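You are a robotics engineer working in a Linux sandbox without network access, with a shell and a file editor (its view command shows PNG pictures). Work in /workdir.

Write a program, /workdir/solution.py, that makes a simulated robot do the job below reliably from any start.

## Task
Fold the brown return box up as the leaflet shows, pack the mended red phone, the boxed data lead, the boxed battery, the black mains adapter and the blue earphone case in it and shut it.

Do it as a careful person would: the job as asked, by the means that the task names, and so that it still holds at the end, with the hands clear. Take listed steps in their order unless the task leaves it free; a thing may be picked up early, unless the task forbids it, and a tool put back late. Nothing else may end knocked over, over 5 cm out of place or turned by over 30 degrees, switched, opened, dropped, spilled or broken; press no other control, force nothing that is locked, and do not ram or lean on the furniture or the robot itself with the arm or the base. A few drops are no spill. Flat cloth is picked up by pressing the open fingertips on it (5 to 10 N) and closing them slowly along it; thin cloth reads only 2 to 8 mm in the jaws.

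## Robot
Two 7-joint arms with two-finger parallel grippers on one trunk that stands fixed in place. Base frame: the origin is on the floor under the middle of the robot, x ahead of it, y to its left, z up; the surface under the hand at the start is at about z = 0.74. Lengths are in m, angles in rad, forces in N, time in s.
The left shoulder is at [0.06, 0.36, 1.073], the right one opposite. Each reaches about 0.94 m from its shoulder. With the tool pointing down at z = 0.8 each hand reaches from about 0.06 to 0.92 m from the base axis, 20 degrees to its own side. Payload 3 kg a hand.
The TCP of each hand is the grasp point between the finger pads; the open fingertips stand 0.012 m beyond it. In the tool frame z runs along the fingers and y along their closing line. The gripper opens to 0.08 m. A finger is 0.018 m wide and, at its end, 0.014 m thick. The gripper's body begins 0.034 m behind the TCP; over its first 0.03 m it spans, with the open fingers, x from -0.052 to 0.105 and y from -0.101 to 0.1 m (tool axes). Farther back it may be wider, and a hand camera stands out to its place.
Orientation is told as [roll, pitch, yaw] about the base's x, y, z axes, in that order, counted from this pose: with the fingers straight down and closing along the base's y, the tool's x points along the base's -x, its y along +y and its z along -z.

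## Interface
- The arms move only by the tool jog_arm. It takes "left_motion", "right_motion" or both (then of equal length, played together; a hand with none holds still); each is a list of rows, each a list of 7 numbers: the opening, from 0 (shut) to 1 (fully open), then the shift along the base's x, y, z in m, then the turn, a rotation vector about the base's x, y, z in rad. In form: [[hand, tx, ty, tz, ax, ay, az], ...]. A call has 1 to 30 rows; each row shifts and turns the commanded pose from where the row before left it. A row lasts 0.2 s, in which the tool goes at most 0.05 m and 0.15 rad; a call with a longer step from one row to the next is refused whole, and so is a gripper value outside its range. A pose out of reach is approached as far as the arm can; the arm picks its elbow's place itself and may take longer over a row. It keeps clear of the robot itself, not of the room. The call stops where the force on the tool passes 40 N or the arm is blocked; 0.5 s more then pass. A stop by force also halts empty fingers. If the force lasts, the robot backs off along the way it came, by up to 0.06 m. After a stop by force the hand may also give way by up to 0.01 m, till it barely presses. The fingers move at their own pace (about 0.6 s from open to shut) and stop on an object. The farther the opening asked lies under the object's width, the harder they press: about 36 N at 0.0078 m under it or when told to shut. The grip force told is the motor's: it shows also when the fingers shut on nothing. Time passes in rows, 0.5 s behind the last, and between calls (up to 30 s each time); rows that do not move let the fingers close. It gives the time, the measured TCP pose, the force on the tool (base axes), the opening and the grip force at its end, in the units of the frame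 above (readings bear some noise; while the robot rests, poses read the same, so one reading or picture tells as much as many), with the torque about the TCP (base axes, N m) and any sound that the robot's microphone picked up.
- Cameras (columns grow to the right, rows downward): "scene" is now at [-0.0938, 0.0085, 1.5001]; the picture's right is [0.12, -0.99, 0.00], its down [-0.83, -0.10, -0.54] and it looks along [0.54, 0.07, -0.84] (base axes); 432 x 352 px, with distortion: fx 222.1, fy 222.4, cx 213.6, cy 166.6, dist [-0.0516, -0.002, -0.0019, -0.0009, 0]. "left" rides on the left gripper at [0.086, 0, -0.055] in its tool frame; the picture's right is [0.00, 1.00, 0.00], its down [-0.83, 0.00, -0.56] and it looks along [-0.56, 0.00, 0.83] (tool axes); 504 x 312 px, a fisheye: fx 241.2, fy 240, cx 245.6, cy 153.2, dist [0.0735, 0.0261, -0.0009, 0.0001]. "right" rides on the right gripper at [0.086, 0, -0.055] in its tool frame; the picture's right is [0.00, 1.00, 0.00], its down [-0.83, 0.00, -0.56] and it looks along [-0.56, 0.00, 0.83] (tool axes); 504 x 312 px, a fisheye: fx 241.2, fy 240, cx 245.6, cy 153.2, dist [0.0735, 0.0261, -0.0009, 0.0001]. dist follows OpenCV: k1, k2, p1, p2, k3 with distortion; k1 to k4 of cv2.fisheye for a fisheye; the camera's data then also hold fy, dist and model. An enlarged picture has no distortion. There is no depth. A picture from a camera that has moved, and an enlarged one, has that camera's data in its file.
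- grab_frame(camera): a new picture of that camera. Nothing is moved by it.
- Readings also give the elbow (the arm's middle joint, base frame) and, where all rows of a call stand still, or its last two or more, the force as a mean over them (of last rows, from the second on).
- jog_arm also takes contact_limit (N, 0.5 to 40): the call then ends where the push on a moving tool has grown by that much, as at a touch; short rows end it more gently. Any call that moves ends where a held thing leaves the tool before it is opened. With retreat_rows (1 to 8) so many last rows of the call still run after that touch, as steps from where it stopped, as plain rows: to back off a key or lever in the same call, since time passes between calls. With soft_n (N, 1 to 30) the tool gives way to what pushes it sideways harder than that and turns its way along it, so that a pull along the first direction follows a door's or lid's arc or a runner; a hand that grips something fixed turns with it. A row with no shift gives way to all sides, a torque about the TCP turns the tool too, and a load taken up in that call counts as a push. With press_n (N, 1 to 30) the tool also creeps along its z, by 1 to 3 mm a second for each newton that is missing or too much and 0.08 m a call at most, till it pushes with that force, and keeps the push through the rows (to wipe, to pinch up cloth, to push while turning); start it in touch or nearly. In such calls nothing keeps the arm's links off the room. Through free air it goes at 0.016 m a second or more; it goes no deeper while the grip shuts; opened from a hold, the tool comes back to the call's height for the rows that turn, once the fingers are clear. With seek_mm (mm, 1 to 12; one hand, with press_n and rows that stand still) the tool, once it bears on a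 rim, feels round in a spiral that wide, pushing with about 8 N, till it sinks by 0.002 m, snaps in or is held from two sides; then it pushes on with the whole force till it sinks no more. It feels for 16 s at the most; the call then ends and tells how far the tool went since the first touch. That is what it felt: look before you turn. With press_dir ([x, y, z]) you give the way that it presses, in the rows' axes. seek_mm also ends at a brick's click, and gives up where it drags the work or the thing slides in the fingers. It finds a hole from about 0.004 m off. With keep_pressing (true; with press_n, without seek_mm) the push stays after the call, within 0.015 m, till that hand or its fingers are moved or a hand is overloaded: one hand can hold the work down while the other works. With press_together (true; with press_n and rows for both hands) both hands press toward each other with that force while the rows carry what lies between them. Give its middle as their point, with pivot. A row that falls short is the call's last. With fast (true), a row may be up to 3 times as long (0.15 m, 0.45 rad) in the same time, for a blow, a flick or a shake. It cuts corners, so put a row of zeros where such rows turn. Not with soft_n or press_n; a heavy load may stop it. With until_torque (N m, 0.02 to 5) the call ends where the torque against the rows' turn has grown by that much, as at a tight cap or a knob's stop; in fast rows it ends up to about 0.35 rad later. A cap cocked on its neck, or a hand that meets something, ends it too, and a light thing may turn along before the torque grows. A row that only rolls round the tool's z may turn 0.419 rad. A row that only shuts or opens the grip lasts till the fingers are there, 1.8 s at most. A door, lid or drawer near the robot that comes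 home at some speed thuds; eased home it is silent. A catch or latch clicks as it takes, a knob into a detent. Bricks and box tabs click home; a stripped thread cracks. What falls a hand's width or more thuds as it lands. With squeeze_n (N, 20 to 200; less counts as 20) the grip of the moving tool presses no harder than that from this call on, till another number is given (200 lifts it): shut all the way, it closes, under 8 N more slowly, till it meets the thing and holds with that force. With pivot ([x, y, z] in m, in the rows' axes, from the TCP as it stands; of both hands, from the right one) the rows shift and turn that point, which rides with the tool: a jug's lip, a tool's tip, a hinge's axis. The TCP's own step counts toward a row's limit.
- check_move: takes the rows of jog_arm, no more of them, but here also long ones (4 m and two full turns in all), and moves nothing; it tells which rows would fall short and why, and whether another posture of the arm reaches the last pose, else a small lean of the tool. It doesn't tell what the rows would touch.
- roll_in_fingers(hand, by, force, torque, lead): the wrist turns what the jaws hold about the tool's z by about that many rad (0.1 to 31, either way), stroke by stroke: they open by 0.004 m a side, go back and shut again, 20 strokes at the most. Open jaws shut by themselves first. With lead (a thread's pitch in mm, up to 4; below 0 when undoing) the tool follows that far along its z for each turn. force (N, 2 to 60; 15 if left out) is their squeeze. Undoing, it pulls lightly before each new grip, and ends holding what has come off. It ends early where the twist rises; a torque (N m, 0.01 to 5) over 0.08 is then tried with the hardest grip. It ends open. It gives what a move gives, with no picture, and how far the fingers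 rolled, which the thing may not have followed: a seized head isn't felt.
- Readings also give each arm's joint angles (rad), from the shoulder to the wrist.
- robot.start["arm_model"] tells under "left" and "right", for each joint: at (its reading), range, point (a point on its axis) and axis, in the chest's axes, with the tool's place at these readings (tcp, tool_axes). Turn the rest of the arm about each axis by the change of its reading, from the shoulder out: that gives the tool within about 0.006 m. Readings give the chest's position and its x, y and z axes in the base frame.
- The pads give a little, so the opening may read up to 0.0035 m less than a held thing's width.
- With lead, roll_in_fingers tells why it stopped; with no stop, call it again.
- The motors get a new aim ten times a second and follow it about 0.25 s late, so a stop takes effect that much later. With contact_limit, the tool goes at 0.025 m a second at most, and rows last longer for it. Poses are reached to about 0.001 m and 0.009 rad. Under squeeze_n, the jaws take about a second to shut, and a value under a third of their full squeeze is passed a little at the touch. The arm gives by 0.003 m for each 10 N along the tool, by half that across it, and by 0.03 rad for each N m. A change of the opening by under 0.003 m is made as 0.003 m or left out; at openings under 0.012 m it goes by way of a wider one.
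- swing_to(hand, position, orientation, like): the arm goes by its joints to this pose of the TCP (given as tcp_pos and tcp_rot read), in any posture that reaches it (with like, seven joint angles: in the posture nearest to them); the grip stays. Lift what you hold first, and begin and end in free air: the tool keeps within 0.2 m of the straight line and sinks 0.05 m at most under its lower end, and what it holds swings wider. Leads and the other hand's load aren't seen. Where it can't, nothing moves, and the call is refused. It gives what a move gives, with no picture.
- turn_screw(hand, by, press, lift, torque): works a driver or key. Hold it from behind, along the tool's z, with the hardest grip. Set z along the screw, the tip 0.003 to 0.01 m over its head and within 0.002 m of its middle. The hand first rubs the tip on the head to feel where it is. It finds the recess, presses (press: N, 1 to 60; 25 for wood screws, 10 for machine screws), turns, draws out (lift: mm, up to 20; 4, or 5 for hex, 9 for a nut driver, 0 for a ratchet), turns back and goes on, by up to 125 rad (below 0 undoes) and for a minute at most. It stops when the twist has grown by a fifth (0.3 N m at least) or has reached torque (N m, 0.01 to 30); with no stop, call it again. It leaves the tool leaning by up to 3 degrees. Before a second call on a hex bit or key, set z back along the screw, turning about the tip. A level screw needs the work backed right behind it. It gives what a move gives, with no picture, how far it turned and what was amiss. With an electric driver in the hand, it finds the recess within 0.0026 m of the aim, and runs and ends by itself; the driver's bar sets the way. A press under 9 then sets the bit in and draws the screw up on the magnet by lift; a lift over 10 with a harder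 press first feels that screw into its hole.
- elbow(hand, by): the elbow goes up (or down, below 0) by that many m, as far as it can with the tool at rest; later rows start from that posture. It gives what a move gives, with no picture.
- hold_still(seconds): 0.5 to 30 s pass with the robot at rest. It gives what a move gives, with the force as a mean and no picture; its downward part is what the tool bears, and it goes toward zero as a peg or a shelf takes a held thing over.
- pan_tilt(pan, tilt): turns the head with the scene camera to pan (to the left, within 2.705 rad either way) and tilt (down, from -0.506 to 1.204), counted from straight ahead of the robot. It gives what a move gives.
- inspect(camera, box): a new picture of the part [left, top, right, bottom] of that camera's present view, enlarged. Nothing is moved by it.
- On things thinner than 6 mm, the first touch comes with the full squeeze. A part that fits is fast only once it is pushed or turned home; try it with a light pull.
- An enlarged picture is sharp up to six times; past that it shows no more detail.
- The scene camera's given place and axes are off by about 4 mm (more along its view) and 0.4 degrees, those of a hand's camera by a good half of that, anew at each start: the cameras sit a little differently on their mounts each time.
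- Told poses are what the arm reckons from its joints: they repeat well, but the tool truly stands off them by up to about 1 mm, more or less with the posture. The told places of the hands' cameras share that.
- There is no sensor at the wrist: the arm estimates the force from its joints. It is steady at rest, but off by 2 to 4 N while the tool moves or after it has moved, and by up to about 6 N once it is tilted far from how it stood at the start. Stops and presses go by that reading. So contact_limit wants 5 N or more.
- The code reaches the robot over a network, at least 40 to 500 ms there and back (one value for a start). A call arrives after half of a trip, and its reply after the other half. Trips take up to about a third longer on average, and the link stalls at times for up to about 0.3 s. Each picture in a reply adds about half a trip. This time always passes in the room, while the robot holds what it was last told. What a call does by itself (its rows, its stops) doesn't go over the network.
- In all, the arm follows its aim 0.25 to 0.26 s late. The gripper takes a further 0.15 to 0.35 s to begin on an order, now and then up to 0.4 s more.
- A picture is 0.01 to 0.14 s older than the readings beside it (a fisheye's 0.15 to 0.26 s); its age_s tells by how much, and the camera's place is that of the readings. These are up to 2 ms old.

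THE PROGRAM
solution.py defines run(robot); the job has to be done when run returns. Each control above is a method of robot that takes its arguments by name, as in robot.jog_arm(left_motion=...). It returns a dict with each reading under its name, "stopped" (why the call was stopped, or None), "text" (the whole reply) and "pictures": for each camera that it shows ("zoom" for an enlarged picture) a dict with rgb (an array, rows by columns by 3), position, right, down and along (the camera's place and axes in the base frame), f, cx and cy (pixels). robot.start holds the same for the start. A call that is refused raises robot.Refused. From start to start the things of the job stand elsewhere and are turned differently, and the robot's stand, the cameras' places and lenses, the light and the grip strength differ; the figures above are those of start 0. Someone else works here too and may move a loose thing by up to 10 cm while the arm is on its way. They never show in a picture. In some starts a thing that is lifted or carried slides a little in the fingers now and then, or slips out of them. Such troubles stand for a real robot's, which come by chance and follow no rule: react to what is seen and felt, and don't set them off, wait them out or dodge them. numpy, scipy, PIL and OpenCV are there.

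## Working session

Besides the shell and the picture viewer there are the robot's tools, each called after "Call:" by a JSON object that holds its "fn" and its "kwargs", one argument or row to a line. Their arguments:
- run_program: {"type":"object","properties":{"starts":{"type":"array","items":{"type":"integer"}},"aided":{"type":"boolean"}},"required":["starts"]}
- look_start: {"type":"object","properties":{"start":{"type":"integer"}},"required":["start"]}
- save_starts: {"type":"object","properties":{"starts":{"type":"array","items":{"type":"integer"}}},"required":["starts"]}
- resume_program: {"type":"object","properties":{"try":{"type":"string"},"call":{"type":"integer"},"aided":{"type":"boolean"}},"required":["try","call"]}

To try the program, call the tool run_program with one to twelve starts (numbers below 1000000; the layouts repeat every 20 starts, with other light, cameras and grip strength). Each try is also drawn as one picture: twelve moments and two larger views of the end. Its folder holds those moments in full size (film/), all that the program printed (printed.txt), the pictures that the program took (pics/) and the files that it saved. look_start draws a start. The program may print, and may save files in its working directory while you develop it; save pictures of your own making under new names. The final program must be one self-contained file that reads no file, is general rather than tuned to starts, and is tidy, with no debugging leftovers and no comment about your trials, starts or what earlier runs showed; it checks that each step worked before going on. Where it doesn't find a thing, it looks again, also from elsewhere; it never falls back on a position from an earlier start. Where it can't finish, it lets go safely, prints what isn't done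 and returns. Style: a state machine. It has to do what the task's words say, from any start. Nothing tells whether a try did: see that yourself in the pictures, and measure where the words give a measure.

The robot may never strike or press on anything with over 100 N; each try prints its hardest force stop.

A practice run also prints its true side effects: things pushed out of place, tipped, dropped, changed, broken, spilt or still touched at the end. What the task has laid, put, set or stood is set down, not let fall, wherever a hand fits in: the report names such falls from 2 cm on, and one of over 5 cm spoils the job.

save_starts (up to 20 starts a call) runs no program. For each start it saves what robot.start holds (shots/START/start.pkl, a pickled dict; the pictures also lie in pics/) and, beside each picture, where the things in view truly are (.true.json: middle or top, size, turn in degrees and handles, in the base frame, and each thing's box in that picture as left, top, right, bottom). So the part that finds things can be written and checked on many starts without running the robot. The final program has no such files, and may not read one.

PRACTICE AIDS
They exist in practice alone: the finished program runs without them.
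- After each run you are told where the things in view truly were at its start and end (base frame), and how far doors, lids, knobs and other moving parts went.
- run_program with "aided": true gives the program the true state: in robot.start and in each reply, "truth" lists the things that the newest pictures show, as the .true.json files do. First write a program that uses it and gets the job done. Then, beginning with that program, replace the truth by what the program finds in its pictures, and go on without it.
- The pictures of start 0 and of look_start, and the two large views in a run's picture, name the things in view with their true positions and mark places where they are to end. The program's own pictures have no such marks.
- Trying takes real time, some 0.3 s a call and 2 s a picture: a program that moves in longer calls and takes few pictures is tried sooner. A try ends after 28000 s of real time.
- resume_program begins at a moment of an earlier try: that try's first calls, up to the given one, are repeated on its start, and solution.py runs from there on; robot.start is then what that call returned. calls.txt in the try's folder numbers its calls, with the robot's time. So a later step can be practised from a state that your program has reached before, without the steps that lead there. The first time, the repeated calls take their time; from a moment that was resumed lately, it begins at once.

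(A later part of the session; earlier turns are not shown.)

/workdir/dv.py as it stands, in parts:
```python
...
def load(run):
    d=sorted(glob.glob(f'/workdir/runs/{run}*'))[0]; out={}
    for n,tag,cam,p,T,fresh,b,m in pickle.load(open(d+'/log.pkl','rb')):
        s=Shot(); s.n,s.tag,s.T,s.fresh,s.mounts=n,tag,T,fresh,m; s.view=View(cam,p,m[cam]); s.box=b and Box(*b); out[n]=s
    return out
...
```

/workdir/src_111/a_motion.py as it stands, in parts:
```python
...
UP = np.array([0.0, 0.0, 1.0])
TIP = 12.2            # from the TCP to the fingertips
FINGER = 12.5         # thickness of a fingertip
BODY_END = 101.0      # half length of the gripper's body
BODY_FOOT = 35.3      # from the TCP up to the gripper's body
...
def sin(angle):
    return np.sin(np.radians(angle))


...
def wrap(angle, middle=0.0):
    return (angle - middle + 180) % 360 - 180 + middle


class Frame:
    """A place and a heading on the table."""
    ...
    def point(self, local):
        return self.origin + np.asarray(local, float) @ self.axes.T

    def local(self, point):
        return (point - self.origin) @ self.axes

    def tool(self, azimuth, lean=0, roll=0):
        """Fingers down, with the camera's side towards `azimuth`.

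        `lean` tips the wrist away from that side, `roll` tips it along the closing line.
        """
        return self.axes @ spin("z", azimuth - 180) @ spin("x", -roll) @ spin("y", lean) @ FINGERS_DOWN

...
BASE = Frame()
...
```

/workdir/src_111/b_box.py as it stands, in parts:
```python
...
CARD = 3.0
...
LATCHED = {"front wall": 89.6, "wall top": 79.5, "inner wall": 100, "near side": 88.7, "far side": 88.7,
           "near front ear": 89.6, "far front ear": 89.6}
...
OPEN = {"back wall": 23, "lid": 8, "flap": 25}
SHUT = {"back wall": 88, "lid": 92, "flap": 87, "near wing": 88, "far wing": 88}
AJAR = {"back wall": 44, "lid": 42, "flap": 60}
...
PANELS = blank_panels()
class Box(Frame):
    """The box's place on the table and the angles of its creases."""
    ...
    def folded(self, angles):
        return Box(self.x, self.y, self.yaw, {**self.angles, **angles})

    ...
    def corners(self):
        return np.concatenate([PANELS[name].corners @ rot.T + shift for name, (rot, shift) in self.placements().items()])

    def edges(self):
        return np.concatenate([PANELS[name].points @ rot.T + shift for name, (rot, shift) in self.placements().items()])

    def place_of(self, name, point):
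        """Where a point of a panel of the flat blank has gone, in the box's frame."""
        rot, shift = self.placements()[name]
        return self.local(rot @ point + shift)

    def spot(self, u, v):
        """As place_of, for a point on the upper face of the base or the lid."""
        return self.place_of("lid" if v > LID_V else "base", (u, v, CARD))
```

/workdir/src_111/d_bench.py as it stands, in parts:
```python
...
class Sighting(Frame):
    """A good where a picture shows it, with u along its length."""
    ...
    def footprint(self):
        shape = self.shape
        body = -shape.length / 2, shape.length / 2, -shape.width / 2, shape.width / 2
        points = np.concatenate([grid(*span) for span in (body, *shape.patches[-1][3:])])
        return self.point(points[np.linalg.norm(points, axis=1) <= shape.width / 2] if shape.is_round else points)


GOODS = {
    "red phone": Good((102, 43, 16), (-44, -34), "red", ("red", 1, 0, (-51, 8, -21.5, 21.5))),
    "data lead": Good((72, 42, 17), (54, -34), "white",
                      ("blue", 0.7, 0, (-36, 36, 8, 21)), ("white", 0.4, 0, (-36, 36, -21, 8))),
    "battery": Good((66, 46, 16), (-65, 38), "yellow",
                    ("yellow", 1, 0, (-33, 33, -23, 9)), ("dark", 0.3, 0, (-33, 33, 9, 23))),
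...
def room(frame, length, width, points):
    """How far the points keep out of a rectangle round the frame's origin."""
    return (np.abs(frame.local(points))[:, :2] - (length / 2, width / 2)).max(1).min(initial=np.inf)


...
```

```bash
cd /workdir; cat src/d_bench.py src/e_eyes.py; cat drop.sh; cat build.py
```

```text
# ---------------------------------------------------------------- the bench and the goods

LEAFLET_WIDTH = 420
TRAY_LENGTH, TRAY_WIDTH, TRAY_FLOOR, TRAY_RIM = 340, 140, 4.0, 9.0


class Shape:
    """A good as it lies: the corners of its solid, with z down from its top, and its patches of colour.

    A patch is a colour, its weight in a match, and its depth and rectangles u0, u1, v0, v1 unless it covers all.
    """

    def __init__(self, corners, patches, is_round=False):
        self.length, self.width, self.height = np.ptp(corners, axis=0)
        self.corners = corners + UP * self.height / 2
        self.patches, self.is_round = patches, is_round


class Good:
    """One of the things to pack: its place in the box, and its shapes face up, face down and on its side."""

    def __init__(self, size, berth, colour, *face, is_round=False):
        outline = [(cos(a), sin(a)) for a in range(0, 360, 15)] if is_round else [(-1, -1), (1, -1), (1, 1), (-1, 1)]
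        corners = np.array([(u, v, z) for u, v in outline for z in (-1, 1)]) * size / 2
        plain = [(colour, 1)]
        self.berth = berth
        self.shapes = [Shape(corners, patches, is_round) for patches in (face, plain) if patches]
        self.shapes.append(Shape(corners[:, [0, 2, 1]], plain))


class Sighting(Frame):
    """A good where a picture shows it, with u along its length."""

    def __init__(self, place, shape, score):
        super().__init__(place.x, place.y, place.yaw)
        self.shape, self.score = shape, score

    def covers(self, other):
        return room(self, self.shape.length, self.shape.width, other.origin[None]) < 0

    def footprint(self):
        shape = self.shape
        body = -shape.length / 2, shape.length / 2, -shape.width / 2, shape.width / 2
        points = np.concatenate([grid(*span) for span in (body, *shape.patches[-1][3:])])
        return self.point(points[np.linalg.norm(points, axis=1) <= shape.width / 2] if shape.is_round else points)


GOODS = {
    "red phone": Good((102, 43, 16), (-44, -34), "red", ("red", 1, 0, (-51, 8, -21.5, 21.5))),
    "data lead": Good((72, 42, 17), (54, -34), "white",
                      ("blue", 0.7, 0, (-36, 36, 8, 21)), ("white", 0.4, 0, (-36, 36, -21, 8))),
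    "battery": Good((66, 46, 16), (-65, 38), "yellow",
                    ("yellow", 1, 0, (-33, 33, -23, 9)), ("dark", 0.3, 0, (-33, 33, 9, 23))),
    "mains adapter": Good((44, 36, 20), (17, 38), "black", ("black", 0.8, 0, (-22, 22, -18, 18)),
                          ("glint", 0.7, 8, (25, 37, 8.5, 10.5), (25, 37, -10.5, -8.5))),
    "earphone case": Good((48, 48, 18), (75, 40), "blue", is_round=True),
}


def grid(u0, u1, v0, v1):
    """Points all over a rectangle."""
    return np.array([(u, v, 0) for u in np.linspace(u0, u1, int((u1 - u0) / 3) + 1)
                     for v in np.linspace(v0, v1, int((v1 - v0) / 3) + 1)])


def tray_rim(tray):
    points = grid(-TRAY_LENGTH / 2, TRAY_LENGTH / 2, -TRAY_WIDTH / 2, TRAY_WIDTH / 2)
    return tray.point(points[(np.abs(points[:, :2]) == (TRAY_LENGTH / 2, TRAY_WIDTH / 2)).any(1)])


def room(frame, length, width, points):
    """How far the points keep out of a rectangle round the frame's origin."""
    return (np.abs(frame.local(points))[:, :2] - (length / 2, width / 2)).max(1).min(initial=np.inf)


def jaw_room(shape, grip, points):
    return room(grip, 18, shape.width + 16 + 2 * FINGER, points)


def body_room(pos, rot, points):
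    """How far the points keep from the gripper's body and camera."""
    x, y, z = ((points - pos) @ rot).T
    return np.maximum.reduce([-35 - x, x - 105, np.abs(y) - BODY_END, z + BODY_FOOT]).min()


def hull(cells, pitch, points):
    """A mask of the points' convex hull, with the origin in the mask's middle."""
    mask = np.zeros((2 * cells + 1, 2 * cells + 1), np.uint8)
    fill(mask, cv2.convexHull((points[:, 1::-1] / pitch + cells).astype(np.float32))[:, 0])
    return mask


def rectangle(cells, pitch, yaw, u0, u1, v0, v1, shift=(0, 0)):
    return hull(cells, pitch, Frame(*shift, yaw).point([(u, v, 0) for u in (u0, u1) for v in (v0, v1)]))


def greenness(view):
    return ramp((view.rgb[..., 1] - view.rgb[..., 0]) / view.light, 0.05, 0.12)


def find_leaflet(view, around, pitch=3):
    """The x of the nearest corner of the leaflet's foot, or None."""
    plan = view.plan(view.rgb.min(2), around, 450, pitch)
    plan = cv2.morphologyEx(ramp(plan / np.percentile(plan, 98), 0.45, 0.85), cv2.MORPH_CLOSE, np.ones((1, 130 // pitch)))
    half, cells = LEAFLET_WIDTH / 2, 260 // pitch
    parts = [(0.5, (2, 14, -half, half)), (0.9, (14, 110, -half, half)),
             (-0.5, (-14, -2, -half, half)), (-0.5, (-70, -14, -half, half)),
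             (-0.2, (2, 40, half + 20, half + 40)), (-0.2, (2, 40, -half - 40, -half - 20))]

    def stencils(yaw):
        return [sum(weight * mean_stencil(rectangle(cells, pitch, yaw, *span)) for weight, span in parts)]

    foot, score = best_match([plan], around, pitch, np.arange(-30, 31, 1.5), stencils, 280)
    return foot.x - half * abs(sin(foot.yaw)) if score > 0.5 else None


def find_table_edge(view, around, pitch=4):
    """The x at which the green table top begins."""
    share = view.plan(greenness(view), around, 480, pitch).mean(1)
    return around.x - 480 + pitch * np.argmax(share > 0.3 * share.max())


def find_tray(view, around, pitch=2):
    """The tray's frame, found by the lines of its rim, or None."""
    shade = cv2.GaussianBlur(view.plan(np.log(view.light), around, 300, pitch, TRAY_RIM / 2), (0, 0), 0.8)
    plans = [ramp(np.abs(cv2.Sobel(shade, cv2.CV_32F, *order)), 0, 0.6) for order in ((1, 0), (0, 1))]
    plans.append(view.plan(greenness(view), around, 300, pitch))
    a, b = TRAY_LENGTH / 2, TRAY_WIDTH / 2

    def stencils(yaw):
        def part(*span):
            return mean_stencil(rectangle(200 // pitch, pitch, yaw, *span))
        return [part(-a, a, b - 3, b + 1) + part(-a, a, -b - 1, -b + 3),
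                (part(a - 3, a + 1, -b, b) + part(-a - 1, -a + 3, -b, b)) / 2, -3 * part(-a, a, -b, b)]

    tray, score = best_match(plans, around, pitch, range(-20, 21, 2), stencils, 80)
    return tray if score > 1 else None


def edge_field(image):
    """The edges of an image, as two planes whose product with another's is high where they run alike, and their strength."""
    image = cv2.GaussianBlur(image.astype(np.float32), (0, 0), 0.8)
    a, b = (np.atleast_3d(cv2.Sobel(image, cv2.CV_32F, *order, scale=1 / 8)) for order in ((1, 0), (0, 1)))
    return (a * a - b * b).sum(2), (2 * a * b).sum(2), (a * a + b * b).sum(2)


def feature_plans(view, around, half, pitch, height):
    """Top views of the edges and, from 0 to 1, of how far each place has each colour."""
    usable = np.ones(view.light.shape, np.float32)
    if view.camera != "scene":
        usable[int(0.68 * len(usable)):] = 0      # the fingers are there
    usable = cv2.erode(view.plan(usable, around, half, pitch, height), np.ones((3, 3))) > 0.99
    rgb = view.plan(view.rgb, around, half, pitch, height)
    rgb[~usable] = np.median(rgb[usable], 0) if usable.any() else 0
    red, green, blue = np.moveaxis(rgb, -1, 0) / (rgb.sum(2) + 15)
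    value = np.minimum(rgb.max(2), 255)
    shade = value / (cv2.medianBlur(value.astype(np.uint8), 2 * int(60 / pitch) + 1) + 1.0)
    plain = ramp(np.ptp([red, green, blue], axis=0), 0.13, 0.07)
    plans = {"red": ramp(red - green, 0.15, 0.27) * ramp(green - blue, 0.06, 0.02),
             "yellow": ramp(green - blue, 0.14, 0.2) * ramp(red - green, 0.18, 0.13),
             "blue": ramp(blue - red, 0.1, 0.2) * ramp(blue - green, 0, 0.04),
             "white": ramp(shade, 1.1, 1.45) * plain,
             "dark": ramp(shade, 0.95, 0.35),
             "glint": ramp(cv2.morphologyEx(np.log(value + 10), cv2.MORPH_TOPHAT, np.ones((9 // pitch,) * 2)), 0.15, 0.6) * plain}
    plans["black"] = plans["dark"] * plain
    plans["bold"] = np.maximum.reduce([plans["red"], plans["yellow"], plans["blue"]])
    straight, slanted, strength = edge_field(np.log(rgb + 20))
    plans.update(straight=straight / (strength + 0.008), slanted=slanted / (strength + 0.008))
    return {name: plan * usable for name, plan in plans.items()}


def match_shape(view, shape, around, reach):
    """Where a shape fits the picture best within `reach` of a place."""
    features = [colour for colour, *_ in shape.patches] + ["bold", "straight", "slanted"]
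    yaws = [0] if shape.is_round else range(0, 360, 6)
    for pitch in (2, 1):
        cells = int((shape.length / 2 + 40) / pitch)
        slant = (view.eye[:2] - around.origin[:2]) / view.eye[2]      # by how much lower parts seem shifted

        def stencils(yaw):
            outline = hull(cells, pitch, Frame(yaw=yaw).point(shape.corners)[:, :2] + slant * shape.corners[:, 2:])
            band = mean_stencil(band_round(outline, 7 // pitch))

            def patch(depth=0, *spans):
                return sum(rectangle(cells, pitch, yaw, *span, slant * depth) for span in spans) if spans else outline

            patches = [weight * (mean_stencil(patch(*extent)) - band) for _, weight, *extent in shape.patches]
            *edges, strength = edge_field(outline)
            return patches + [-band] + [edge / strength.sum() for edge in edges]

        plans = feature_plans(view, around, reach + cells * pitch, pitch, TRAY_FLOOR + shape.height)
        around, score = best_match([plans[name] for name in features], around, pitch, yaws, stencils, reach)
        yaws, reach = [0] if shape.is_round else around.yaw + np.arange(-8, 9), 14
    return Sighting(around, shape, score)


def find_good(view, good, around, reach, least=0.85):
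    """The sighting of a good within `reach` of a place, or None."""
    matches = [match_shape(view, shape, around, reach) for shape in good.shapes]
    seen = max(matches, key=lambda match: match.score + 0.1 * (match.shape is good.shapes[0]))
    return seen if seen.score > least else None


class Eyes:
    """Takes the pictures and keeps the cameras' calibration."""

    def __init__(self, robot, arms):
        self.robot, self.arms = robot, arms
        self.mounts = {camera: np.zeros(6) for camera in MOUNT_SPREAD}
        self.balances = dict.fromkeys(MOUNT_SPREAD, 1)
        self.pans = cycle((0.15, 0.45, -0.15))
        self.overview = None

    def view(self, camera, picture):
        return View(camera, picture, self.mounts[camera], self.balances[camera])

    def grab(self, camera):
        self.arms.wait()
        return self.view(camera, self.robot.grab_frame(camera=camera)["pictures"][camera])

    def turn_head(self):
        self.robot.pan_tilt(pan=next(self.pans), tilt=1.0)
        self.overview = None

    def window(self, points, margin=12):
        """The part of the scene picture that holds the points."""
        self.overview = self.overview or self.grab("scene")
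        size = np.array(self.overview.light.shape[::-1])
        pixels = self.overview.project(points)
        low, high = pixels.min(0) - margin, pixels.max(0) + margin
        span = size * min(1, ((high - low) / size).max())
        corner = np.clip((low + high - span) / 2, 0, size - span)
        return [int(value) for value in (*corner, *(corner + span))]

    def zoom(self, window):
        return self.view("scene", self.robot.inspect(camera="scene", box=window)["pictures"]["zoom"])

    def zoom_round(self, place, half):
        return self.zoom(self.window(place.point([(u, v, 0) for u in (-half, half) for v in (-half, half)]), 0))

    def from_above(self, hand, point, azimuth, height=260):
        """A picture from a hand that hovers over the point."""
        hover = vec(*point[:2], height) + 20 * vec(cos(azimuth), sin(azimuth), 0)
        self.arms.travel(height, **{hand: BASE.at(hover, BASE.tool(azimuth, 14), 80)})
        return self.grab(hand)
#!/bin/bash
# drop.sh RUN shares...
r=$1; shift
{ cat x6.py; echo "SHARES={n:f for n,f in zip(GOODS,[$(echo $@ | tr ' ' ',')]) if f}"; } > x6b.py
./build.py dev tries=6 resume=$r:12 extra=x6b.py quiet
#!/usr/bin/env python3
"""build.py final | dev [stop=N] [tries=N] [quiet] [resume=RUN:STATE] [extra=file]"""
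import sys,glob,pickle
src=''.join(open(f).read() for f in sorted(glob.glob('/workdir/src/[a-z]_*.py')))
o=dict((a.split('=')+[1])[:2] for a in sys.argv[1:])
if 'dev' in o:
    res=None
    if 'resume' in o:
        r,k=o['resume'].split(':'); d=sorted(glob.glob(f'/workdir/runs/{r}*'))[0]; res=pickle.load(open(d+'/states.pkl','rb'))[int(k)]; print('try',d.split('/')[-1],'call',res['call'])
    src+=open('/workdir/dev_hook.py').read()+f"STOP={o.get('stop',99)}; TRIES={o.get('tries',1)}; VERBOSE={'quiet' not in o}; PEEK={'peek' in o}; WATCH={o.get('watch',None)!r}; RESUME={res!r}; CALL0={res['call'] if res else 0}\n"
    if 'extra' in o: src+=open(o['extra']).read()
compile(src,'solution.py','exec'); open('/workdir/solution.py','w').write(src)
```

```bash
cd /workdir; cat x6.py dev_hook.py tr.sh py; ls runs | tail -15; ls runs/111_start56 runs/111_start56/pics | tail -40; cat runs/111_start56/printed.txt; tail -60 runs/111_start56/calls.txt | cut -c1-220
```

```text
_stow=Job.stow; DONE=set()
def stow(job,name):
    if name in DONE or name not in SHARES: return _stow(job,name)
    DONE.add(name); arms,box=job.arms,job.box; u,v=GOODS[name].berth; f=SHARES[name]
    p0=vec(*arms.aim['right'][0][:2],95); r0=arms.aim['right'][1]; p1,r1,_=box.at((u,v,95),box.tool(0 if u<0 else 180,0,9*np.sign(u*-v)))
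    r=Rotation.from_rotvec(f*Rotation.from_matrix(r1@r0.T).as_rotvec()).as_matrix()@r0
    arms.go('right',BASE.at(p0),BASE.at(p0+f*(p1-p0),r),step=30)
    arms.jaws('right',job.load.width+14); arms.wait(1)
    job.eyes.grab('right'); job.eyes.zoom_round(box,200); t=SPY.T[TN[name]]; print('  let go',name,'at',box.local(p0+f*(p1-p0))[:2],'->',box.local(np.array(t['centre'])*1000-UP*740),t['yaw'],t['tilt'])
    raise Slip('staged')
Job.stow=stow


# ======== dev
import pickle, re, base64, zlib, sys, time
np.set_printoptions(precision=1, suppress=True, linewidth=200)
TN={'red phone':'mended red phone','data lead':'boxed data lead','battery':'boxed battery','mains adapter':'black mains adapter','earphone case':'blue earphone case'}
def tname(n): return 'brown return box '+n.replace('near','left').replace('far','right').replace('wing','lid wing').replace('flap','lid flap')
class Spy:
    def __init__(s,robot):
        s.r=robot; s.start=robot.start; s.Refused=robot.Refused; s.n=CALL0; s.T={}; s.fresh={}; s.log=[]; s.tag=''; s.trace=open('trace.txt','w'); s.job=None
        s.take(robot.start)
    def take(s,r):
        if r.get('truth'):
            s.fresh={t['name']:t for t in r['truth']}; s.T.update(s.fresh)
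    def __getattr__(s,name):
        f=getattr(s.r,name)
        def call(**k):
            s.n+=1; r=f(**k); s.take(r)
            b=s.job and s.job.box
            for c,p in r['pictures'].items():
                s.log.append((s.n,s.tag,k.get('camera'),p,dict(s.T),list(s.fresh),b and (b.x,b.y,b.yaw,dict(b.angles)),{c:m.copy() for c,m in s.job.eyes.mounts.items()}))
            if 'left_tcp_pos' in r:
                fr=b or BASE; t=f"{s.n} {s.tag[:14]} {name[:4]} t={r['clock']}"
                for h in HANDS:
                    if h+'_motion' in k or name!='jog_arm': t+=f" {h[0]}{fr.local(np.array(r[h+'_tcp_pos'])*1000-UP*740)} F{np.array(r[h+'_force'])@fr.axes} w{r[h+'_width']*1000:.1f}"
                extra=[l[:160] for l in r['text'].split('\n') if not re.match(r'(left_|right_|chest|head|clock|taken|stops so|\w+ joints allow)',l) and 'times; it has' not in l]
                print(re.sub(r' +',' ',t),*extra,file=s.trace,flush=True)
                if WATCH and name=='jog_arm' and b and s.tag.startswith(WATCH) and LAST.get('armed',WATCH!='roll'):
                    s.job.eyes.zoom_round(Frame(*b.point((0,-60,0))[:2]) if WATCH=='roll' else b if WATCH=='shut' else Frame(*b.point((0,270,0))[:2]),125 if WATCH=='roll' else 170); t=s.box(); e=b.local(t.origin)
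                    print('      ',*sorted(f"{''.join(w[0] for w in k[17:].split())}={x['now']}" for k,x in s.fresh.items() if 'now' in x and (WATCH!='roll' or 'back' not in k)),f'box {e[0]:.1f} {e[1]:.1f} {t.yaw-b.yaw:.1f}',file=s.trace,flush=True)
            return r
        return call
    def box(s):
        t=s.T.get('brown return box')
        if not t: return None
        yaw=t['yaw']; c=np.array(t['centre'][:2])*1000
        for k in ('lid flap','lid','back wall'):
            x=s.fresh.get('brown return box '+k)
            if x and 'brown return box' in s.fresh and x['pivot'][2]<0.745:
                d=np.array(x['pivot'][:2])*1000-c; yaw=np.degrees(np.arctan2(-d[0],d[1])); break
        return Frame(*c,yaw)
def say(*a):
    print(*a,file=SPY.trace,flush=True)
    if VERBOSE: print(*a)
_look=Job.look
def look(job):
    creases=job.creases if len(job.shapes)<4 else tuple(UNLATCHED[0]); _look(job); t=SPY.box(); b=job.box
    if t:
        e=t.local(b.origin); A={n:(b.angles[n],SPY.fresh[tname(n)]['now']) for n in PANELS if tname(n) in SPY.fresh}
        say(f"  look@{SPY.n} ({b.x:.0f},{b.y:.0f},{b.yaw:.1f}) err {e[0]:.1f} {e[1]:.1f} {b.yaw-t.yaw:.1f} q={LAST.get(id(b),0):.2f}",*[f"{''.join(w[0] for w in n.replace('near','l').replace('far','r').split())}={a:.0f}/{x:.0f}" for n,(a,x) in A.items() if n in creases or abs(a-x)>5 or (n=='lid' and x>2)])
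    else: say(f"  look@{SPY.n} ({b.x:.0f},{b.y:.0f},{b.yaw:.1f}) q={LAST.get(id(b),0):.2f}",*[f"{n}={b.angles[n]:.0f}" for n in creases])
Job.look=look
LAST={}
def peek(cls,name):
    f=getattr(cls,name)
    def g(self,*a,**k):
        r=f(self,*a,**k); b=SPY.job.box; LAST['armed']=True
        if PEEK:
            SPY.job.eyes.zoom_round(Frame(*b.point((0,-60,0))[:2]),125); t=SPY.box(); e=b.local(t.origin)
            print('  peek',name,*sorted(f"{''.join(w[0] for w in k[17:].split())}={x['now']}" for k,x in SPY.fresh.items() if 'now' in x and 'back' not in k),f'box {e[0]:.1f} {e[1]:.1f} {t.yaw-b.yaw:.1f}',file=SPY.trace,flush=True)
        return r
    setattr(cls,name,g)
for _n in ('roll_over','fold_inner_wall'): peek(Folder,_n)
_travel=Arms.travel
def travel(arms,*a,**goals):
    _travel(arms,*a,**goals)
    if 0: print('    drift',*[f"{h[0]}{arms.pos(h)-arms.aim[h][0]} {np.degrees(Rotation.from_matrix(arms.rot(h)@arms.aim[h][1].T).as_rotvec())}" for h in HANDS if h in goals],file=SPY.trace)
Arms.travel=travel
_fit=fit_box
def fit_box(*a,**k):
    b,q=_fit(*a,**k); LAST['q']=q; LAST[id(b)]=q; print(f'    fit {b.x:.1f} {b.y:.1f} {b.yaw:.1f} q={q:.2f}',file=SPY.trace); return b,q
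_fg=find_good
def find_good(view,good,*a,**k):
    f=_fg(view,good,*a,**k); n=[k for k,g in GOODS.items() if g is good][0]; t=SPY.T.get(TN[n])
    print(f'    good@{SPY.n} {n} {view.camera}',f and (f.origin[:2],round(float(f.yaw)),good.shapes.index(f.shape),round(float(f.score),2)),t and (np.array(t['centre'])*1000,t['yaw'],t['tilt']),file=SPY.trace)
    return f
def pack_state(job):
    d={k:v for k,v in vars(job).items() if k not in('arms','eyes','last_look','load','packed','creases','shapes')}
    def plain(v):
        if isinstance(v,Box): return ('Box',float(v.x),float(v.y),float(v.yaw),{k:float(a) for k,a in v.angles.items()})
        if isinstance(v,Frame): return ('Frame',float(v.x),float(v.y),float(v.yaw))
        if isinstance(v,dict): return {k:plain(x) for k,x in v.items()}
        if isinstance(v,np.generic): return v.item()
        return v
    return dict(job={k:plain(v) for k,v in d.items()},mounts={c:m.tolist() for c,m in job.eyes.mounts.items()},bal={c:(np.ones(3)*m).tolist() for c,m in job.eyes.balances.items()},
                aim={h:(p.tolist(),r.tolist()) for h,(p,r) in job.arms.aim.items()},gap={h:float(g) for h,g in job.arms.gap.items()})
def run(robot):
    global SPY
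    if 'left_tcp_pos' not in robot.start: robot.start.update({k:v for k,v in robot.hold_still(seconds=0.5).items() if k!='pictures'}); globals()['CALL0']+=1
    SPY=robot=Spy(robot); job=SPY.job=Job(robot); state=setbacks=0; saved={}; t0=time.time()
    if RESUME:
        state=RESUME['state']
        def un(v):
            if isinstance(v,tuple) and v and v[0] in('Box','Frame'): return globals()[v[0]](*v[1:])
            if isinstance(v,dict): return {k:un(x) for k,x in v.items()}
            return v
        for k,v in RESUME['job'].items(): setattr(job,k,un(v))
        job.eyes.mounts={c:np.array(m) for c,m in RESUME['mounts'].items()}
        job.eyes.balances.update({c:np.array(m) for c,m in RESUME.get('bal',{}).items()})
        job.arms.aim={h:(np.array(p),np.array(r)) for h,(p,r) in RESUME['aim'].items()}; job.arms.gap=RESUME['gap']
        if job.box and state not in OVERRIDE: job.look()
    try:
        while state<min(len(STATES),STOP) and setbacks<TRIES:
            name,action,*arguments=STATES[state]; SPY.tag=name
            if not setbacks: saved[state]=dict(pack_state(job),state=state,call=SPY.n); say(f'{state} {name} @{SPY.n}')
            try:
                if setbacks: job.recover()
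                if state in OVERRIDE: OVERRIDE[state](job,robot)
                else: action(job,*arguments)
                state,setbacks=state+1,0
            except (Setback,robot.Refused) as e:
                t=f'!! {state} {name} @{SPY.n}: {str(e)[:150]}'; print(t); print(t,file=SPY.trace); setbacks+=1
                if setbacks>=TRIES:
                    print('   q',*[job.arms.reading[h+'_joint angles'] for h in HANDS])
                    if job.box: job.eyes.zoom(job.eyes.window(job.box.corners())); print('  ',{''.join(w[0] for w in k[17:].split()):t['now'] for k,t in SPY.fresh.items() if abs(t.get('now',0))>1})
        saved[state+100*bool(setbacks)]=dict(pack_state(job),state=state,call=SPY.n)
        print(f'end state {state}/{len(STATES)} calls {SPY.n} clock {job.arms.reading["clock"]} real {time.time()-t0:.0f}')
    finally:
        pickle.dump(saved,open('states.pkl','wb')); pickle.dump(SPY.log,open('log.pkl','wb'))
OVERRIDE={}
#!/bin/bash
# tr.sh RUN FROM TO
awk -v a=$2 -v b=$3 '/^[0-9]+ .* (jog_|hold|swin) t=/{n=$1} n>=a && n<=b' /workdir/runs/$1*/trace.txt | grep -v "hold t=\|^    fit\|^    drift" | sed -E 's/^([0-9]+) .* (jog_|swin) t=[0-9.]+/\1/;s/stopped in row [0-9]+ \((left|right) hand\): //;s/the held thing left the tool.*measured one/SLIP/;s/\(the readings.*//;s/\[ /[/g;s/ \]/]/g' | cut -c1-${4:-130}
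#!/bin/bash
cd /workdir; (echo "from dv import *"; cat) > /workdir/_t.py; python3 /workdir/_t.py "$@"
106_start0
107_start0
108_start0
109_start5
110_start5
111_start40
111_start42
111_start44
111_start45
111_start46
111_start51
111_start52
111_start55
111_start56
111_start58
462_zoom.json
462_zoom.png
466_right.json
466_right.png
499_right.json
499_right.png
504_zoom.json
504_zoom.png
508_right.json
508_right.png
535_right.json
535_right.png
538_zoom.json
538_zoom.png
542_right.json
542_right.png
569_right.json
569_right.png
571_zoom.json
571_zoom.png
575_right.json
575_right.png
596_zoom.json
596_zoom.png
598_zoom.json
598_zoom.png
600_zoom.json
600_zoom.png
604_right.json
604_right.png
637_right.json
637_right.png
641_right.json
641_right.png
645_zoom.json
645_zoom.png
648_zoom.json
648_zoom.png
669_zoom.json
669_zoom.png
pack the mains adapter: stopped in row 12 (right hand): the held thing left the tool; the commanded pose is now the measured one
564 1048.4 s jog_arm
565 1049.2 s jog_arm
566 1050.0 s jog_arm
567 1050.8 s jog_arm
568 1051.6 s jog_arm
569 1052.4 s jog_arm
570 1054.2 s jog_arm
571 1055.4 s hold_still
572 1057.2 s jog_arm
573 1058.2 s jog_arm
574 1059.0 s jog_arm
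575 1059.8 s jog_arm
576 1060.6 s jog_arm
577 1061.4 s jog_arm
578 1063.0 s jog_arm
579 1064.1 s hold_still
580 1065.1 s jog_arm
581 1068.8 s jog_arm
582 1070.4 s jog_arm
583 1071.2 s jog_arm
584 1072.0 s jog_arm
585 1072.8 s jog_arm
586 1073.8 s jog_arm
587 1074.6 s jog_arm
588 1075.4 s jog_arm
589 1076.2 s jog_arm
590 1077.4 s jog_arm
591 1079.0 s jog_arm
592 1080.1 s hold_still
593 1080.2 s grab_frame
594 1084.7 s jog_arm
595 1085.8 s hold_still
596 1085.9 s grab_frame
597 1097.6 s jog_arm
598 1099.4 s swing_to
599 1100.2 s jog_arm
600 1100.5 s inspect
601 1103.6 s jog_arm
602 1105.0 s jog_arm
603 1105.1 s inspect
604 1106.4 s jog_arm
605 1107.4 s jog_arm
606 1110.0 s swing_to
607 1110.8 s jog_arm
608 1112.1 s jog_arm
609 1118.7 s jog_arm
610 1120.7 s jog_arm
611 1122.6 s jog_arm
612 1124.6 s jog_arm
613 1125.6 s jog_arm
614 1129.4 s jog_arm
615 1132.6 s jog_arm
616 1135.4 s jog_arm
617 1138.0 s jog_arm
618 1141.2 s jog_arm
619 1142.5 s jog_arm
620 1146.3 s jog_arm
621 1150.6 s swing_to
622 1151.4 s jog_arm
623 1151.5 s inspect
```

```bash
cd /workdir; cat mont.py | head -30; python3 - <<'E'
import cv2,numpy as np,glob
d='runs/111_start56/pics/'
fs=['575_right','596_zoom','598_zoom','600_zoom','604_right','637_right','641_right','645_zoom']
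ims=[cv2.resize(cv2.imread(d+f+'.png'),(504,340)) for f in fs]
for i,f in zip(ims,fs): cv2.putText(i,f,(5,20),0,0.7,(0,255,255),2)
cv2.imwrite('v/m.png',np.vstack([np.hstack(ims[:3]),np.hstack(ims[3:6])]))
E
```

```text
import sys,glob,re
from vis import montage
run=sys.argv[1]; n=int(sys.argv[2]); cols=int(sys.argv[3]) if len(sys.argv)>3 else 3
p=sorted(glob.glob(f'runs/{run}*/pics/*.png'),key=lambda x:int(x.split('/')[-1].split('_')[0]))[-n:]
montage(p,'v/m.png',cols)
```

View /workdir/v/m.png

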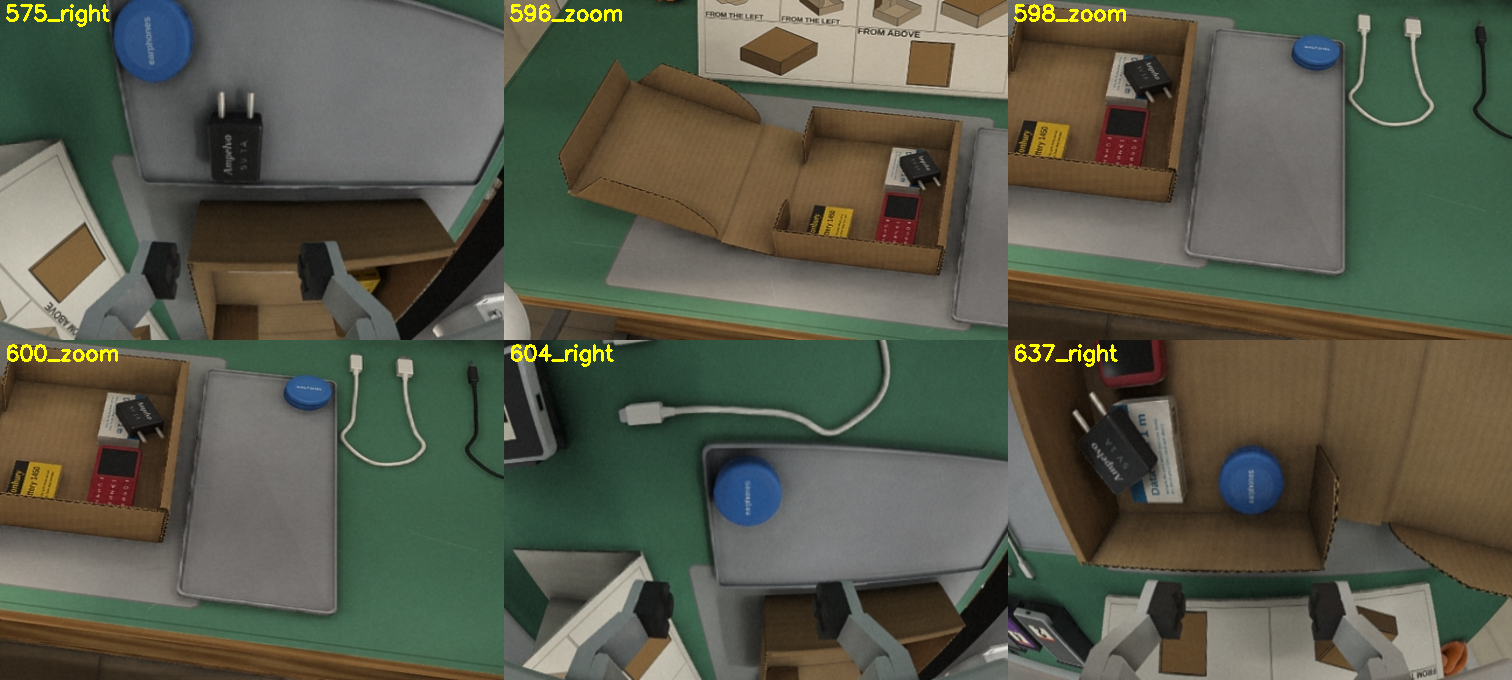

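```bash
cd /workdir; cat dv.py | head -40; ./py <<'E'
import pickle
s=pickle.load(open('shots/0/start.pkl','rb'))
am=s['arm_model']['right']
for j in am['joints'] if 'joints' in am else am.items(): print(j)
E
grep -n "body_room\|jaw_room\|self.pile\|HOLD" src/*.py | cut -c1-150
```

```text
import glob,pickle,sys,time
exec(''.join(open(f).read() for f in sorted(glob.glob('/workdir/src/[a-g]_*.py'))))
from vis import montage
np.set_printoptions(precision=1,suppress=True,linewidth=200)
TN={'red phone':'mended red phone','data lead':'boxed data lead','battery':'boxed battery','mains adapter':'black mains adapter','earphone case':'blue earphone case'}
def tname(n): return 'brown return box '+n.replace('near','left').replace('far','right').replace('wing','lid wing').replace('flap','lid flap')
class Shot: pass
def load(run):
    d=sorted(glob.glob(f'/workdir/runs/{run}*'))[0]; out={}
    for n,tag,cam,p,T,fresh,b,m in pickle.load(open(d+'/log.pkl','rb')):
        s=Shot(); s.n,s.tag,s.T,s.fresh,s.mounts=n,tag,T,fresh,m; s.view=View(cam,p,m[cam]); s.box=b and Box(*b); out[n]=s
    return out
def draw(view,box,scale=2):
    im=cv2.resize(view.picture['rgb'],None,fx=scale,fy=scale,interpolation=cv2.INTER_CUBIC)
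    for name,(rot,shift) in box.placements().items():
        for x,y in view.project(PANELS[name].points@rot.T+shift): cv2.circle(im,(int((x+.5)*scale),int((y+.5)*scale)),1,(0,255,255),-1)
    return im
('at', [0.10804, -0.32376, 0.10821, 2.57855, 0.04259, 0.88541, 0.18256])
('range', [[-2.86234, 2.86234], [-1.72788, 1.72788], [-2.86234, 2.86234], [0.10472, 3.03687], [-2.86234, 2.86234], [-0.57596, 3.12414], [-3.64774, 2.07694]])
('point', [[0.06, -0.36, 0.0], [0.06, -0.36, 0.0], [-0.0399, -0.3708, 0.2996], [0.0364, -0.3536, 0.3257], [0.3794, -0.2865, 0.1464], [0.3794, -0.2865, 0.1464], [0.466, -0.2706, 0.0394]])
('axis', [[0.0, 0.0, 1.0], [-0.1079, 0.9942, 0.0], [-0.3162, -0.0343, 0.9481], [-0.209, 0.9773, -0.0343], [0.7613, 0.1406, -0.6329], [-0.1828, 0.9832, -0.0014], [0.0003, -0.0014, -1.0]])
('slides', [False, False, False, False, False, False, False])
('tcp', [0.466, -0.2707, -0.0606])
('tool_axes', [[-1.0, -0.0013, -0.0003], [-0.0013, 1.0, -0.0014], [0.0003, -0.0014, -1.0]])
src/d_bench.py:78:def jaw_room(shape, grip, points):
src/d_bench.py:82:def body_room(pos, rot, points):
src/g_job.py:7:HOLD = vec(-106, -79), vec(106, 90)      # the part of the base that the wings and the flap leave free
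src/g_job.py:267:            if not seen or (seen.score < 1 and self.pile(name, *box.local(seen.origin)[:2])):
src/g_job.py:278:        return np.minimum(points.min(0) - HOLD[0] - margin, 0) + np.maximum(points.max(0) - HOLD[1] + margin, 0)
src/g_job.py:318:            if way_is_free and jaw_room(shape, grip, neighbours - shift) > 7:
src/g_job.py:329:            if body_room(grip.point((0, 0, TIP)), grip.tool(0), self.box.edges()) < 5:
src/g_job.py:332:            elif jaw_room(seen.shape, grip, neighbours) > 3:
src/g_job.py:356:            grip = Frame(*grip.point((0, -sides[0] * np.clip(jaw_room(shape, grip, neighbours), 10, 20), 0))[:2], grip.yaw)
src/g_job.py:374:        arms.go("right", box.at((u, v, 38 + self.pile(name, u, v, self.load.length, self.load.width + 2 * FINGER))), step=12)
src/g_job.py:385:        tool = max(tools, key=lambda rot: min(4, body_room(spot, rot, box.edges())))
```

```bash
cd /workdir; grep -h "^let go\|  let go" runs/*/printed.txt | head -40; grep -l "held thing" runs/*/printed.txt | xargs grep "held thing" | cut -c1-140
```

```text
  let go data lead at [ -39.4 -103.8] -> [  11.3 -118.7   29. ] -156.0 101
  let go red phone at [-77.6 -70.1] -> [-77.2 -73.   72. ] -23.0 3
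  let go data lead at [ -37.8 -100. ] -> [ -50.2 -163.    28. ] 98.0 180
  let go battery at [-51.1 -64.7] -> [-34.5 -29.7  11. ] -2.0 0
  let go mains adapter at [ 27.1 -83.6] -> [  28.8 -104.2   34. ] -91.0 85
  let go earphone case at [  71.7 -145.8] -> [  70.9 -143.2    9. ] -136.0 0
  let go red phone at [-146.8 -163.6] -> [-147.1 -167.3   15. ] -78.0 3
  let go data lead at [ -66.  -133.2] -> [ -66.8 -135.2   16. ] -107.0 5
  let go battery at [ -27.3 -233.2] -> [ -27.2 -234.3   17. ] -77.0 8
  let go mains adapter at [  40.9 -220. ] -> [  48.9 -156.5   18. ] 35.0 90
runs/019_start0/printed.txt:  TEXT ['stopped in row 1 (right hand): the held thing left the tool; the commanded pose is now the measured one
runs/034_start0/printed.txt:  TEXT ['stopped in row 3 (right hand): the held thing left the tool; the commanded pose is now the measured one
runs/043_start0/printed.txt:  TEXT ['stopped in row 10 (right hand): the held thing left the tool; the commanded pose is now the measured on
runs/065_start0/printed.txt:    raise Slip(why) if "held thing" in why else Setback(why)
runs/095_start0/printed.txt:!! 14 pack the battery @555: stopped in row 5 (right hand): the held thing left the tool; the commanded pose is 
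runs/096_start0/printed.txt:    raise Slip(why) if "held thing" in why else Setback(why)
runs/098_start0/printed.txt:!! 12 pack the red phone @1036: stopped in row 5 (right hand): the held thing left the tool; the commanded pose 
runs/102_start27/printed.txt:pack the mains adapter: stopped in row 4 (right hand): the held thing left the tool; the commanded pose is now 
runs/107_start0/printed.txt:!! 12 pack the red phone @482: stopped in row 4 (right hand): the held thing left the tool; the commanded pose i
runs/111_start56/printed.txt:pack the mains adapter: stopped in row 12 (right hand): the held thing left the tool; the commanded pose is now
```

```bash
cd /workdir; ./py <<'E'
from itertools import product
FLARE=0.3
def lowest_reach(spot, rot, gap, points, margin):
    x, y, z = ((points - spot) @ rot).T
    beside = np.maximum(np.abs(x) - 9, np.abs(y) - gap / 2 - FINGER) - margin
    underside = np.clip(TIP - beside / FLARE, -BODY_FOOT, TIP)
    under = (x > -35 - margin) & (x < 105 + margin) & (np.abs(y) < BODY_END + margin)
    return spot[2] + (underside - z)[under].max(initial=0)
box=Box(0,0,0).folded({**LATCHED,**OPEN,'near back ear':87,'far back ear':87,'near wing':87,'far wing':87,'flap':58})
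walls=box.edges(); walls=walls[walls[:,2]>15]+UP*1.5
print(len(walls), [ (n,round(box.place_of(n,PANELS[n].corners[2])[2],1)) for n in PANELS])
def best(seen,pts,margin,leans=(0,10),rolls=(0,-5,5,-9,9,-13,13)):
    sh=seen.shape; gap=sh.width+12
    az=range(150,421,30) if sh.is_round else [a for a in (wrap(seen.yaw,270),wrap(seen.yaw+180,270)) if 130<a<420]
    out=[]
    for a,l,r in product(az,leans,rolls):
        rot=BASE.tool(a,l,r)
        z=lowest_reach(seen.point((0,0,CARD+0.5+np.abs(rot[2])@(9,gap/2+FINGER,TIP))),rot,gap,pts,margin)
        out.append((z-TIP+sh.width/2*abs(sin(r)),a,l,r))
    return min(out)
names=list(GOODS); rng=np.random.default_rng(0)
for i,name in enumerate(names):
    g=GOODS[name]; sh=g.shapes[0]
    tops=[Sighting(Frame(*GOODS[n].berth,0),GOODS[n].shapes[0],1).footprint()+UP*(CARD+GOODS[n].shapes[0].height) for n in names[:i]]
    pts=np.concatenate([walls,*tops]); allt=np.concatenate([np.empty((0,3)),*tops])
    print(name,'berth',best(Sighting(Frame(*g.berth,0),sh,1),pts,0),'top',CARD+sh.height)
    for yaw in (0,20,45,70,90):
        print('yaw',yaw)
        rows=[]
        for v in range(70,-61,-10):
            s=''
            for u in range(-90,91,10):
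                seen=Sighting(Frame(u,v,yaw),sh,1); fp=seen.footprint()
                if (np.abs(fp[:,0])>108).any() or fp[:,1].min()<-82: s+=' '; continue
                under=allt[(np.abs(seen.local(allt))[:,:2]<(sh.length/2,sh.width/2)).all(1)]
                cen=room(seen,6,6,allt)<0
                if len(under) and not cen: s+='~'; continue
                top=(under[:,2].max() if cen else CARD)+sh.height
                d=top-best(seen,pts,1)[0]
                s+=('#' if d>8 else '+' if d>5 else '.') if not cen else ('O' if d>5 else 'x')
            rows.append(s)
        if yaw==0: R=rows
        else: R=[a+' | '+b for a,b in zip(R,rows)]
        if sh.is_round: break
    print('\n'.join(R))
E
```

```text
757 [('base', np.float64(1.5)), ('front wall', np.float64(1.5)), ('wall top', np.float64(62.4)), ('inner wall', np.float64(64.0)), ('back wall', np.float64(25.5)), ('lid', np.float64(114.1)), ('flap', np.float64(170.1)), ('near side', np.float64(63.0)), ('near wing', np.float64(107.7)), ('near front ear', np.float64(61.9)), ('near back ear', np.float64(61.9)), ('far side', np.float64(63.0)), ('far wing', np.float64(54.7)), ('far front ear', np.float64(61.9)), ('far back ear', np.float64(61.9))]
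red phone berth (np.float64(13.303273365339487), 360, 0, -9) top 19.0
yaw 0
yaw 20
yaw 45
yaw 70
yaw 90
    ....###....     |     ...######..     |     .....##.+#+     |   ......++.......   |  ................. 
    ..+#####+..     |     ...#######.     |     ....###...+     |   ......++.......   |  ................. 
    ..#######..     |     ...#######.     |     ...++#.....     |   ......+.....++.   |  ..++++#####++++.. 
    ++#######++     |     ++########.     |     ++..++#...#     |   ............+..   |  ..++++#####++++.. 
    ###########     |     +++########     |     ++...++++#+     |   ............+..   |  ..++++#####++++.. 
    ###########     |     .++++++++..     |     ++...+####+     |   ...............   |  .......###....... 
    ...........     |     .......+#+.     |     .....++....     |   ......+#.......   |  .......###....... 
    ...........     |     ........++.     |     ...........     |   ......+#.......   |  .......###....... 
    ...........     |     ...........     |     .....+.....     |   ......+#.......   |  .......###....... 
    ++++...++++     |     .++........     |     .....++....     |   ......++.......   |  .......###....... 
    +++++++++++     |     ...+.......     |     ...........     |                     |  .......###....... 
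    ...........     |     ...........     |                     |                     |                    
    ...........     |                     |                     |                     |                    
    ...........     |                     |                     |                     |                    
data lead berth (np.float64(13.224093148892997), 180, 0, 9) top 20.0
yaw 0
yaw 20
yaw 45
yaw 70
yaw 90
  ......###......   |    ....######...    |    .....+##.+##.    |   ......+#.......   |  ................. 
  ....+#####+....   |    ....#######..    |    .....###...#+    |   ......##.......   |  ................. 
  ....#######....   |    ...+#######..    |    ....++#.....+    |   .....++.....++.   |  ..+++#######+++.. 
  ++++#######++++   |    +++########..    |    +++.+++#.+.#+    |   ......+....+++.   |  ..+++#######+++.. 
  ++++++++#+###++   |    .++++++#####+    |    +++..++##+##+    |   ............++.   |  ..+++#######+++.. 
  .........+###++   |    .......+++...    |    ~~~~~~~~~###+    |   ~~~~~~~~~~.....   |  ~~~~~~~~~~~++.... 
  ...............   |    ~~~~~~~~~~+..    |    ~~~~~~~~~~+++    |   ~~~~~~~~~~~....   |  ~~~~~~~~~~~...... 
  ~~~~~~~~~~~~...   |    ~~~~~~~~~~~..    |    ~~~~~~~~~~~..    |   ~~~~~~~~~~~....   |  ~~~~~~~~~~~...... 
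  OOOOOOOO~~~~...   |    OOOOOOO~~~~+.    |    OOOOOOO~~~~..    |   xOOOOOOO~~~....   |  xxOOOOOOOO~...... 
  OOOOOOOO~~~~+++   |    OOOOOOOO~~~..    |    OOOOOOO~~~~..    |   xOOOOOOOO~~....   |  xxOOOOOOOO~...... 
  OOOOOOOO~~~~+++   |    OOOOOOO~~~~..    |    OOOOOOOO~~~..    |   xOOOOOOOO~~....   |  xxOOOOOOO~~...... 
  OOOOOOOO~~~~...   |    xxOxxOxx~~~..    |    OOOOOOOO~~~..    |   xOOOOOOOO~~....   |  xxOOOOOOO~~...... 
  xxxxxxxx~~~~...   |                     |                     |                     |                    
  ~~~~~~~~~~~~...   |                     |                     |                     |                    
battery berth (np.float64(13.439820750355572), 360, 0, 9) top 19.0
yaw 0
yaw 20
yaw 45
yaw 70
yaw 90
  ......###......   |    ....######...    |    ......##.+#+.    |   .......+.......   |  ................. 
  ....+#####+....   |    ....#######..    |    .....###...++    |   ......++.......   |  ................. 
  ....#######....   |    ....#######..    |    ....++#.....+    |   ......+.....+..   |  ..++++#####++++.. 
  .+++#######+++.   |    .++########..    |    ++...++#...++    |   ............+..   |  ..++++#####++++.. 
  ...............   |    .............    |    ..+...++++#++    |   ...............   |  ..++++#####++++.. 
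  ...............   |    ~~.~~.~..~...    |    ~~~~~~~~~~~~~    |   ~~~~~~~~~~~~~~~   |  ~~~~~~~~~~~~~~~~. 
  ~~~~~~~~~~~....   |    ~~~~~~~~~~~~~    |    ~~~~~~~~~~~~~    |   ~~~~~~~~~~~~~~~   |  ~~~~~~~~~~~~~~~~~ 
  ~~~~~~~~~~~~~~~   |    ~~~~~~~~~~~~~    |    ~~~~~~~~~~~~~    |   ~~~~~~~~~~~~~~~   |  ~~~~~~~~~~~~~~~~~ 
  OOOOOOOO~~~~~~~   |    OOOOOOO~OOOOO    |    OOOOOOO~OOOOO    |   xOOOOOOO~OOOOOx   |  xxOOOOOOOO~~O~~x~ 
  OOOOOOOO~OOOOOO   |    OOOOOOOOOOOOO    |    OOOOOOO~OOOOO    |   xOOOOOOOOOOOOOx   |  xxOOOOOOOOOOOOOxx 
  OOOOOOOO~OOOOOO   |    OOOOOOO~OOOOO    |    OOOOOOOOOOOOO    |   xOOOOOOOOOOOOOx   |  xxOOOOOOO~OOOOOxx 
  xxxxxxOO~xxxxxx   |    xxxxxxxxxxxxx    |    OOOOOOOOOOOOO    |   xOOOOOOOOOOOOOx   |  xxOOOOOOO~OOOOOxx 
  xxxxxxxx~xxxxxx   |                     |                     |                     |                    
                    |                     |                     |                     |                    
mains adapter berth (np.float64(5.009563786681934), 360, 10, 0) top 23.0
yaw 0
yaw 20
yaw 45
yaw 70
yaw 90
 ~~~~~~~#####....   |  ~~~~~~~#####+..    |   ~~~~~~~##+###..   |  ~~~~~~~~#+++++...  | ~~~~~~~~..+........
 xxxxOO~#####....   |  xxxxxO~~#####..    |   xxxxO~~##+++##.   |  xOOOOO~~+++++++..  | xxOOOOO~..+++++++..
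 OOOOOO~#####+...   |  OOOOOO~~#####..    |   OOOOO~~#+++++#+   |  xOOOOO~~..+.+##..  | xxOOOOO~.+######+..
 OOOOOO~#########   |  OOOOOO~~#####+.    |   OOOOO~~+#+#+##+   |  xOOOOO~~....###..  | xxOOOOO~.+######+..
 OOOOOO~#########   |  OOOOOO~~#######    |   OOOOO~~+######+   |  xOOOOO~~....+##..  | xxOOOOO~.+######+..
 OOOOOO~..+......   |  OOOOOO~~.......    |   OOOOO~~+.++++++   |  xOOOOO~....++++..  | xxOOOOO~..####+++..
 ~~~~~~~.........   |  ~~~~~~~~~~~~~~~    |   ~~~~~~~~~~~~~~~   |  ~~~~~~~~~~~~~~~~~  | ~~~~~~~~..#++......
 ~~~~~~~~~~~~~~~~   |  ~~~~~~~~~~~~~~~    |   ~~~~~~~~~~~~~~~   |  ~~~~~~~~~~~~~~~~~  | ~~~~~~~~~~~~~~~~~~~
 OOOOOOOOO~~~~~~~   |  OOOOOOOOO~OOOOO    |   OOOOOOOO~OOOOOO   |  xOOOOOOOO~OOOOOOx  | xxOOOOOOOOO~~O~~O~~
 OOOOOOOOO~OOOOOO   |  OOOOOOOOOOOOOOO    |   OOOOOOOO~OOOOOO   |  xOOOOOOOOOOOOOOOx  | xxOOOOOOOOOOOOOOOxx
 OOOOOOOOO~OOOOOO   |  OOOOOOOOO~OOOOO    |   OOOOOOOOOOOOOOO   |  xOOOOOOOOOOOOOOxx  | xxOOOOOOOO~OOOOOOxx
 OOOOOOOOO~OOOOOO   |  OOOOOOOOOOOOOOO    |   OOOOOOOOOOOOOOO   |  xOOOOOOOOOOOOOOxx  | xxOOOOOOOO~OOOOOOxx
 xxxxxxxxx~xxxxxx   |  xxxxxxxxxxxxxxx    |   xxxxxOxOOOOOOOO   |  xOOOOOOOO~OOOOOOx  | xxOOOOOOOOOOOOOOOxx
 ~~~~~~~~~~~~~~~~   |                     |                     |                     | ~~~~~~~~~~~~~~~~~~~
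earphone case berth (np.float64(15.698081911242351), 180, 0, -9) top 21.0
yaw 0
 ~~~~~~~~~~~~~~~~. 
 xxOOOO~~~~~~~~~~. 
 xxOOOO~~OOOOO~~~. 
 OOOOOO~~OOOOO~~~. 
 OOOOOO~~OOOOOO~~. 
 OOOOOO~~OOOOO~~~. 
 ~~~~~~~~~~~~~~~~~ 
 ~~~~~~~~~~~~~~~~~ 
 OOOOOOOOO~~~~~~~~ 
 OOOOOOOOO~OOOOOOO 
 OOOOOOOOO~OOOOOOO 
 xxOOOOOOO~OOOOOOx 
 xxOOOOOOO~OOOOOxx 
                   
```

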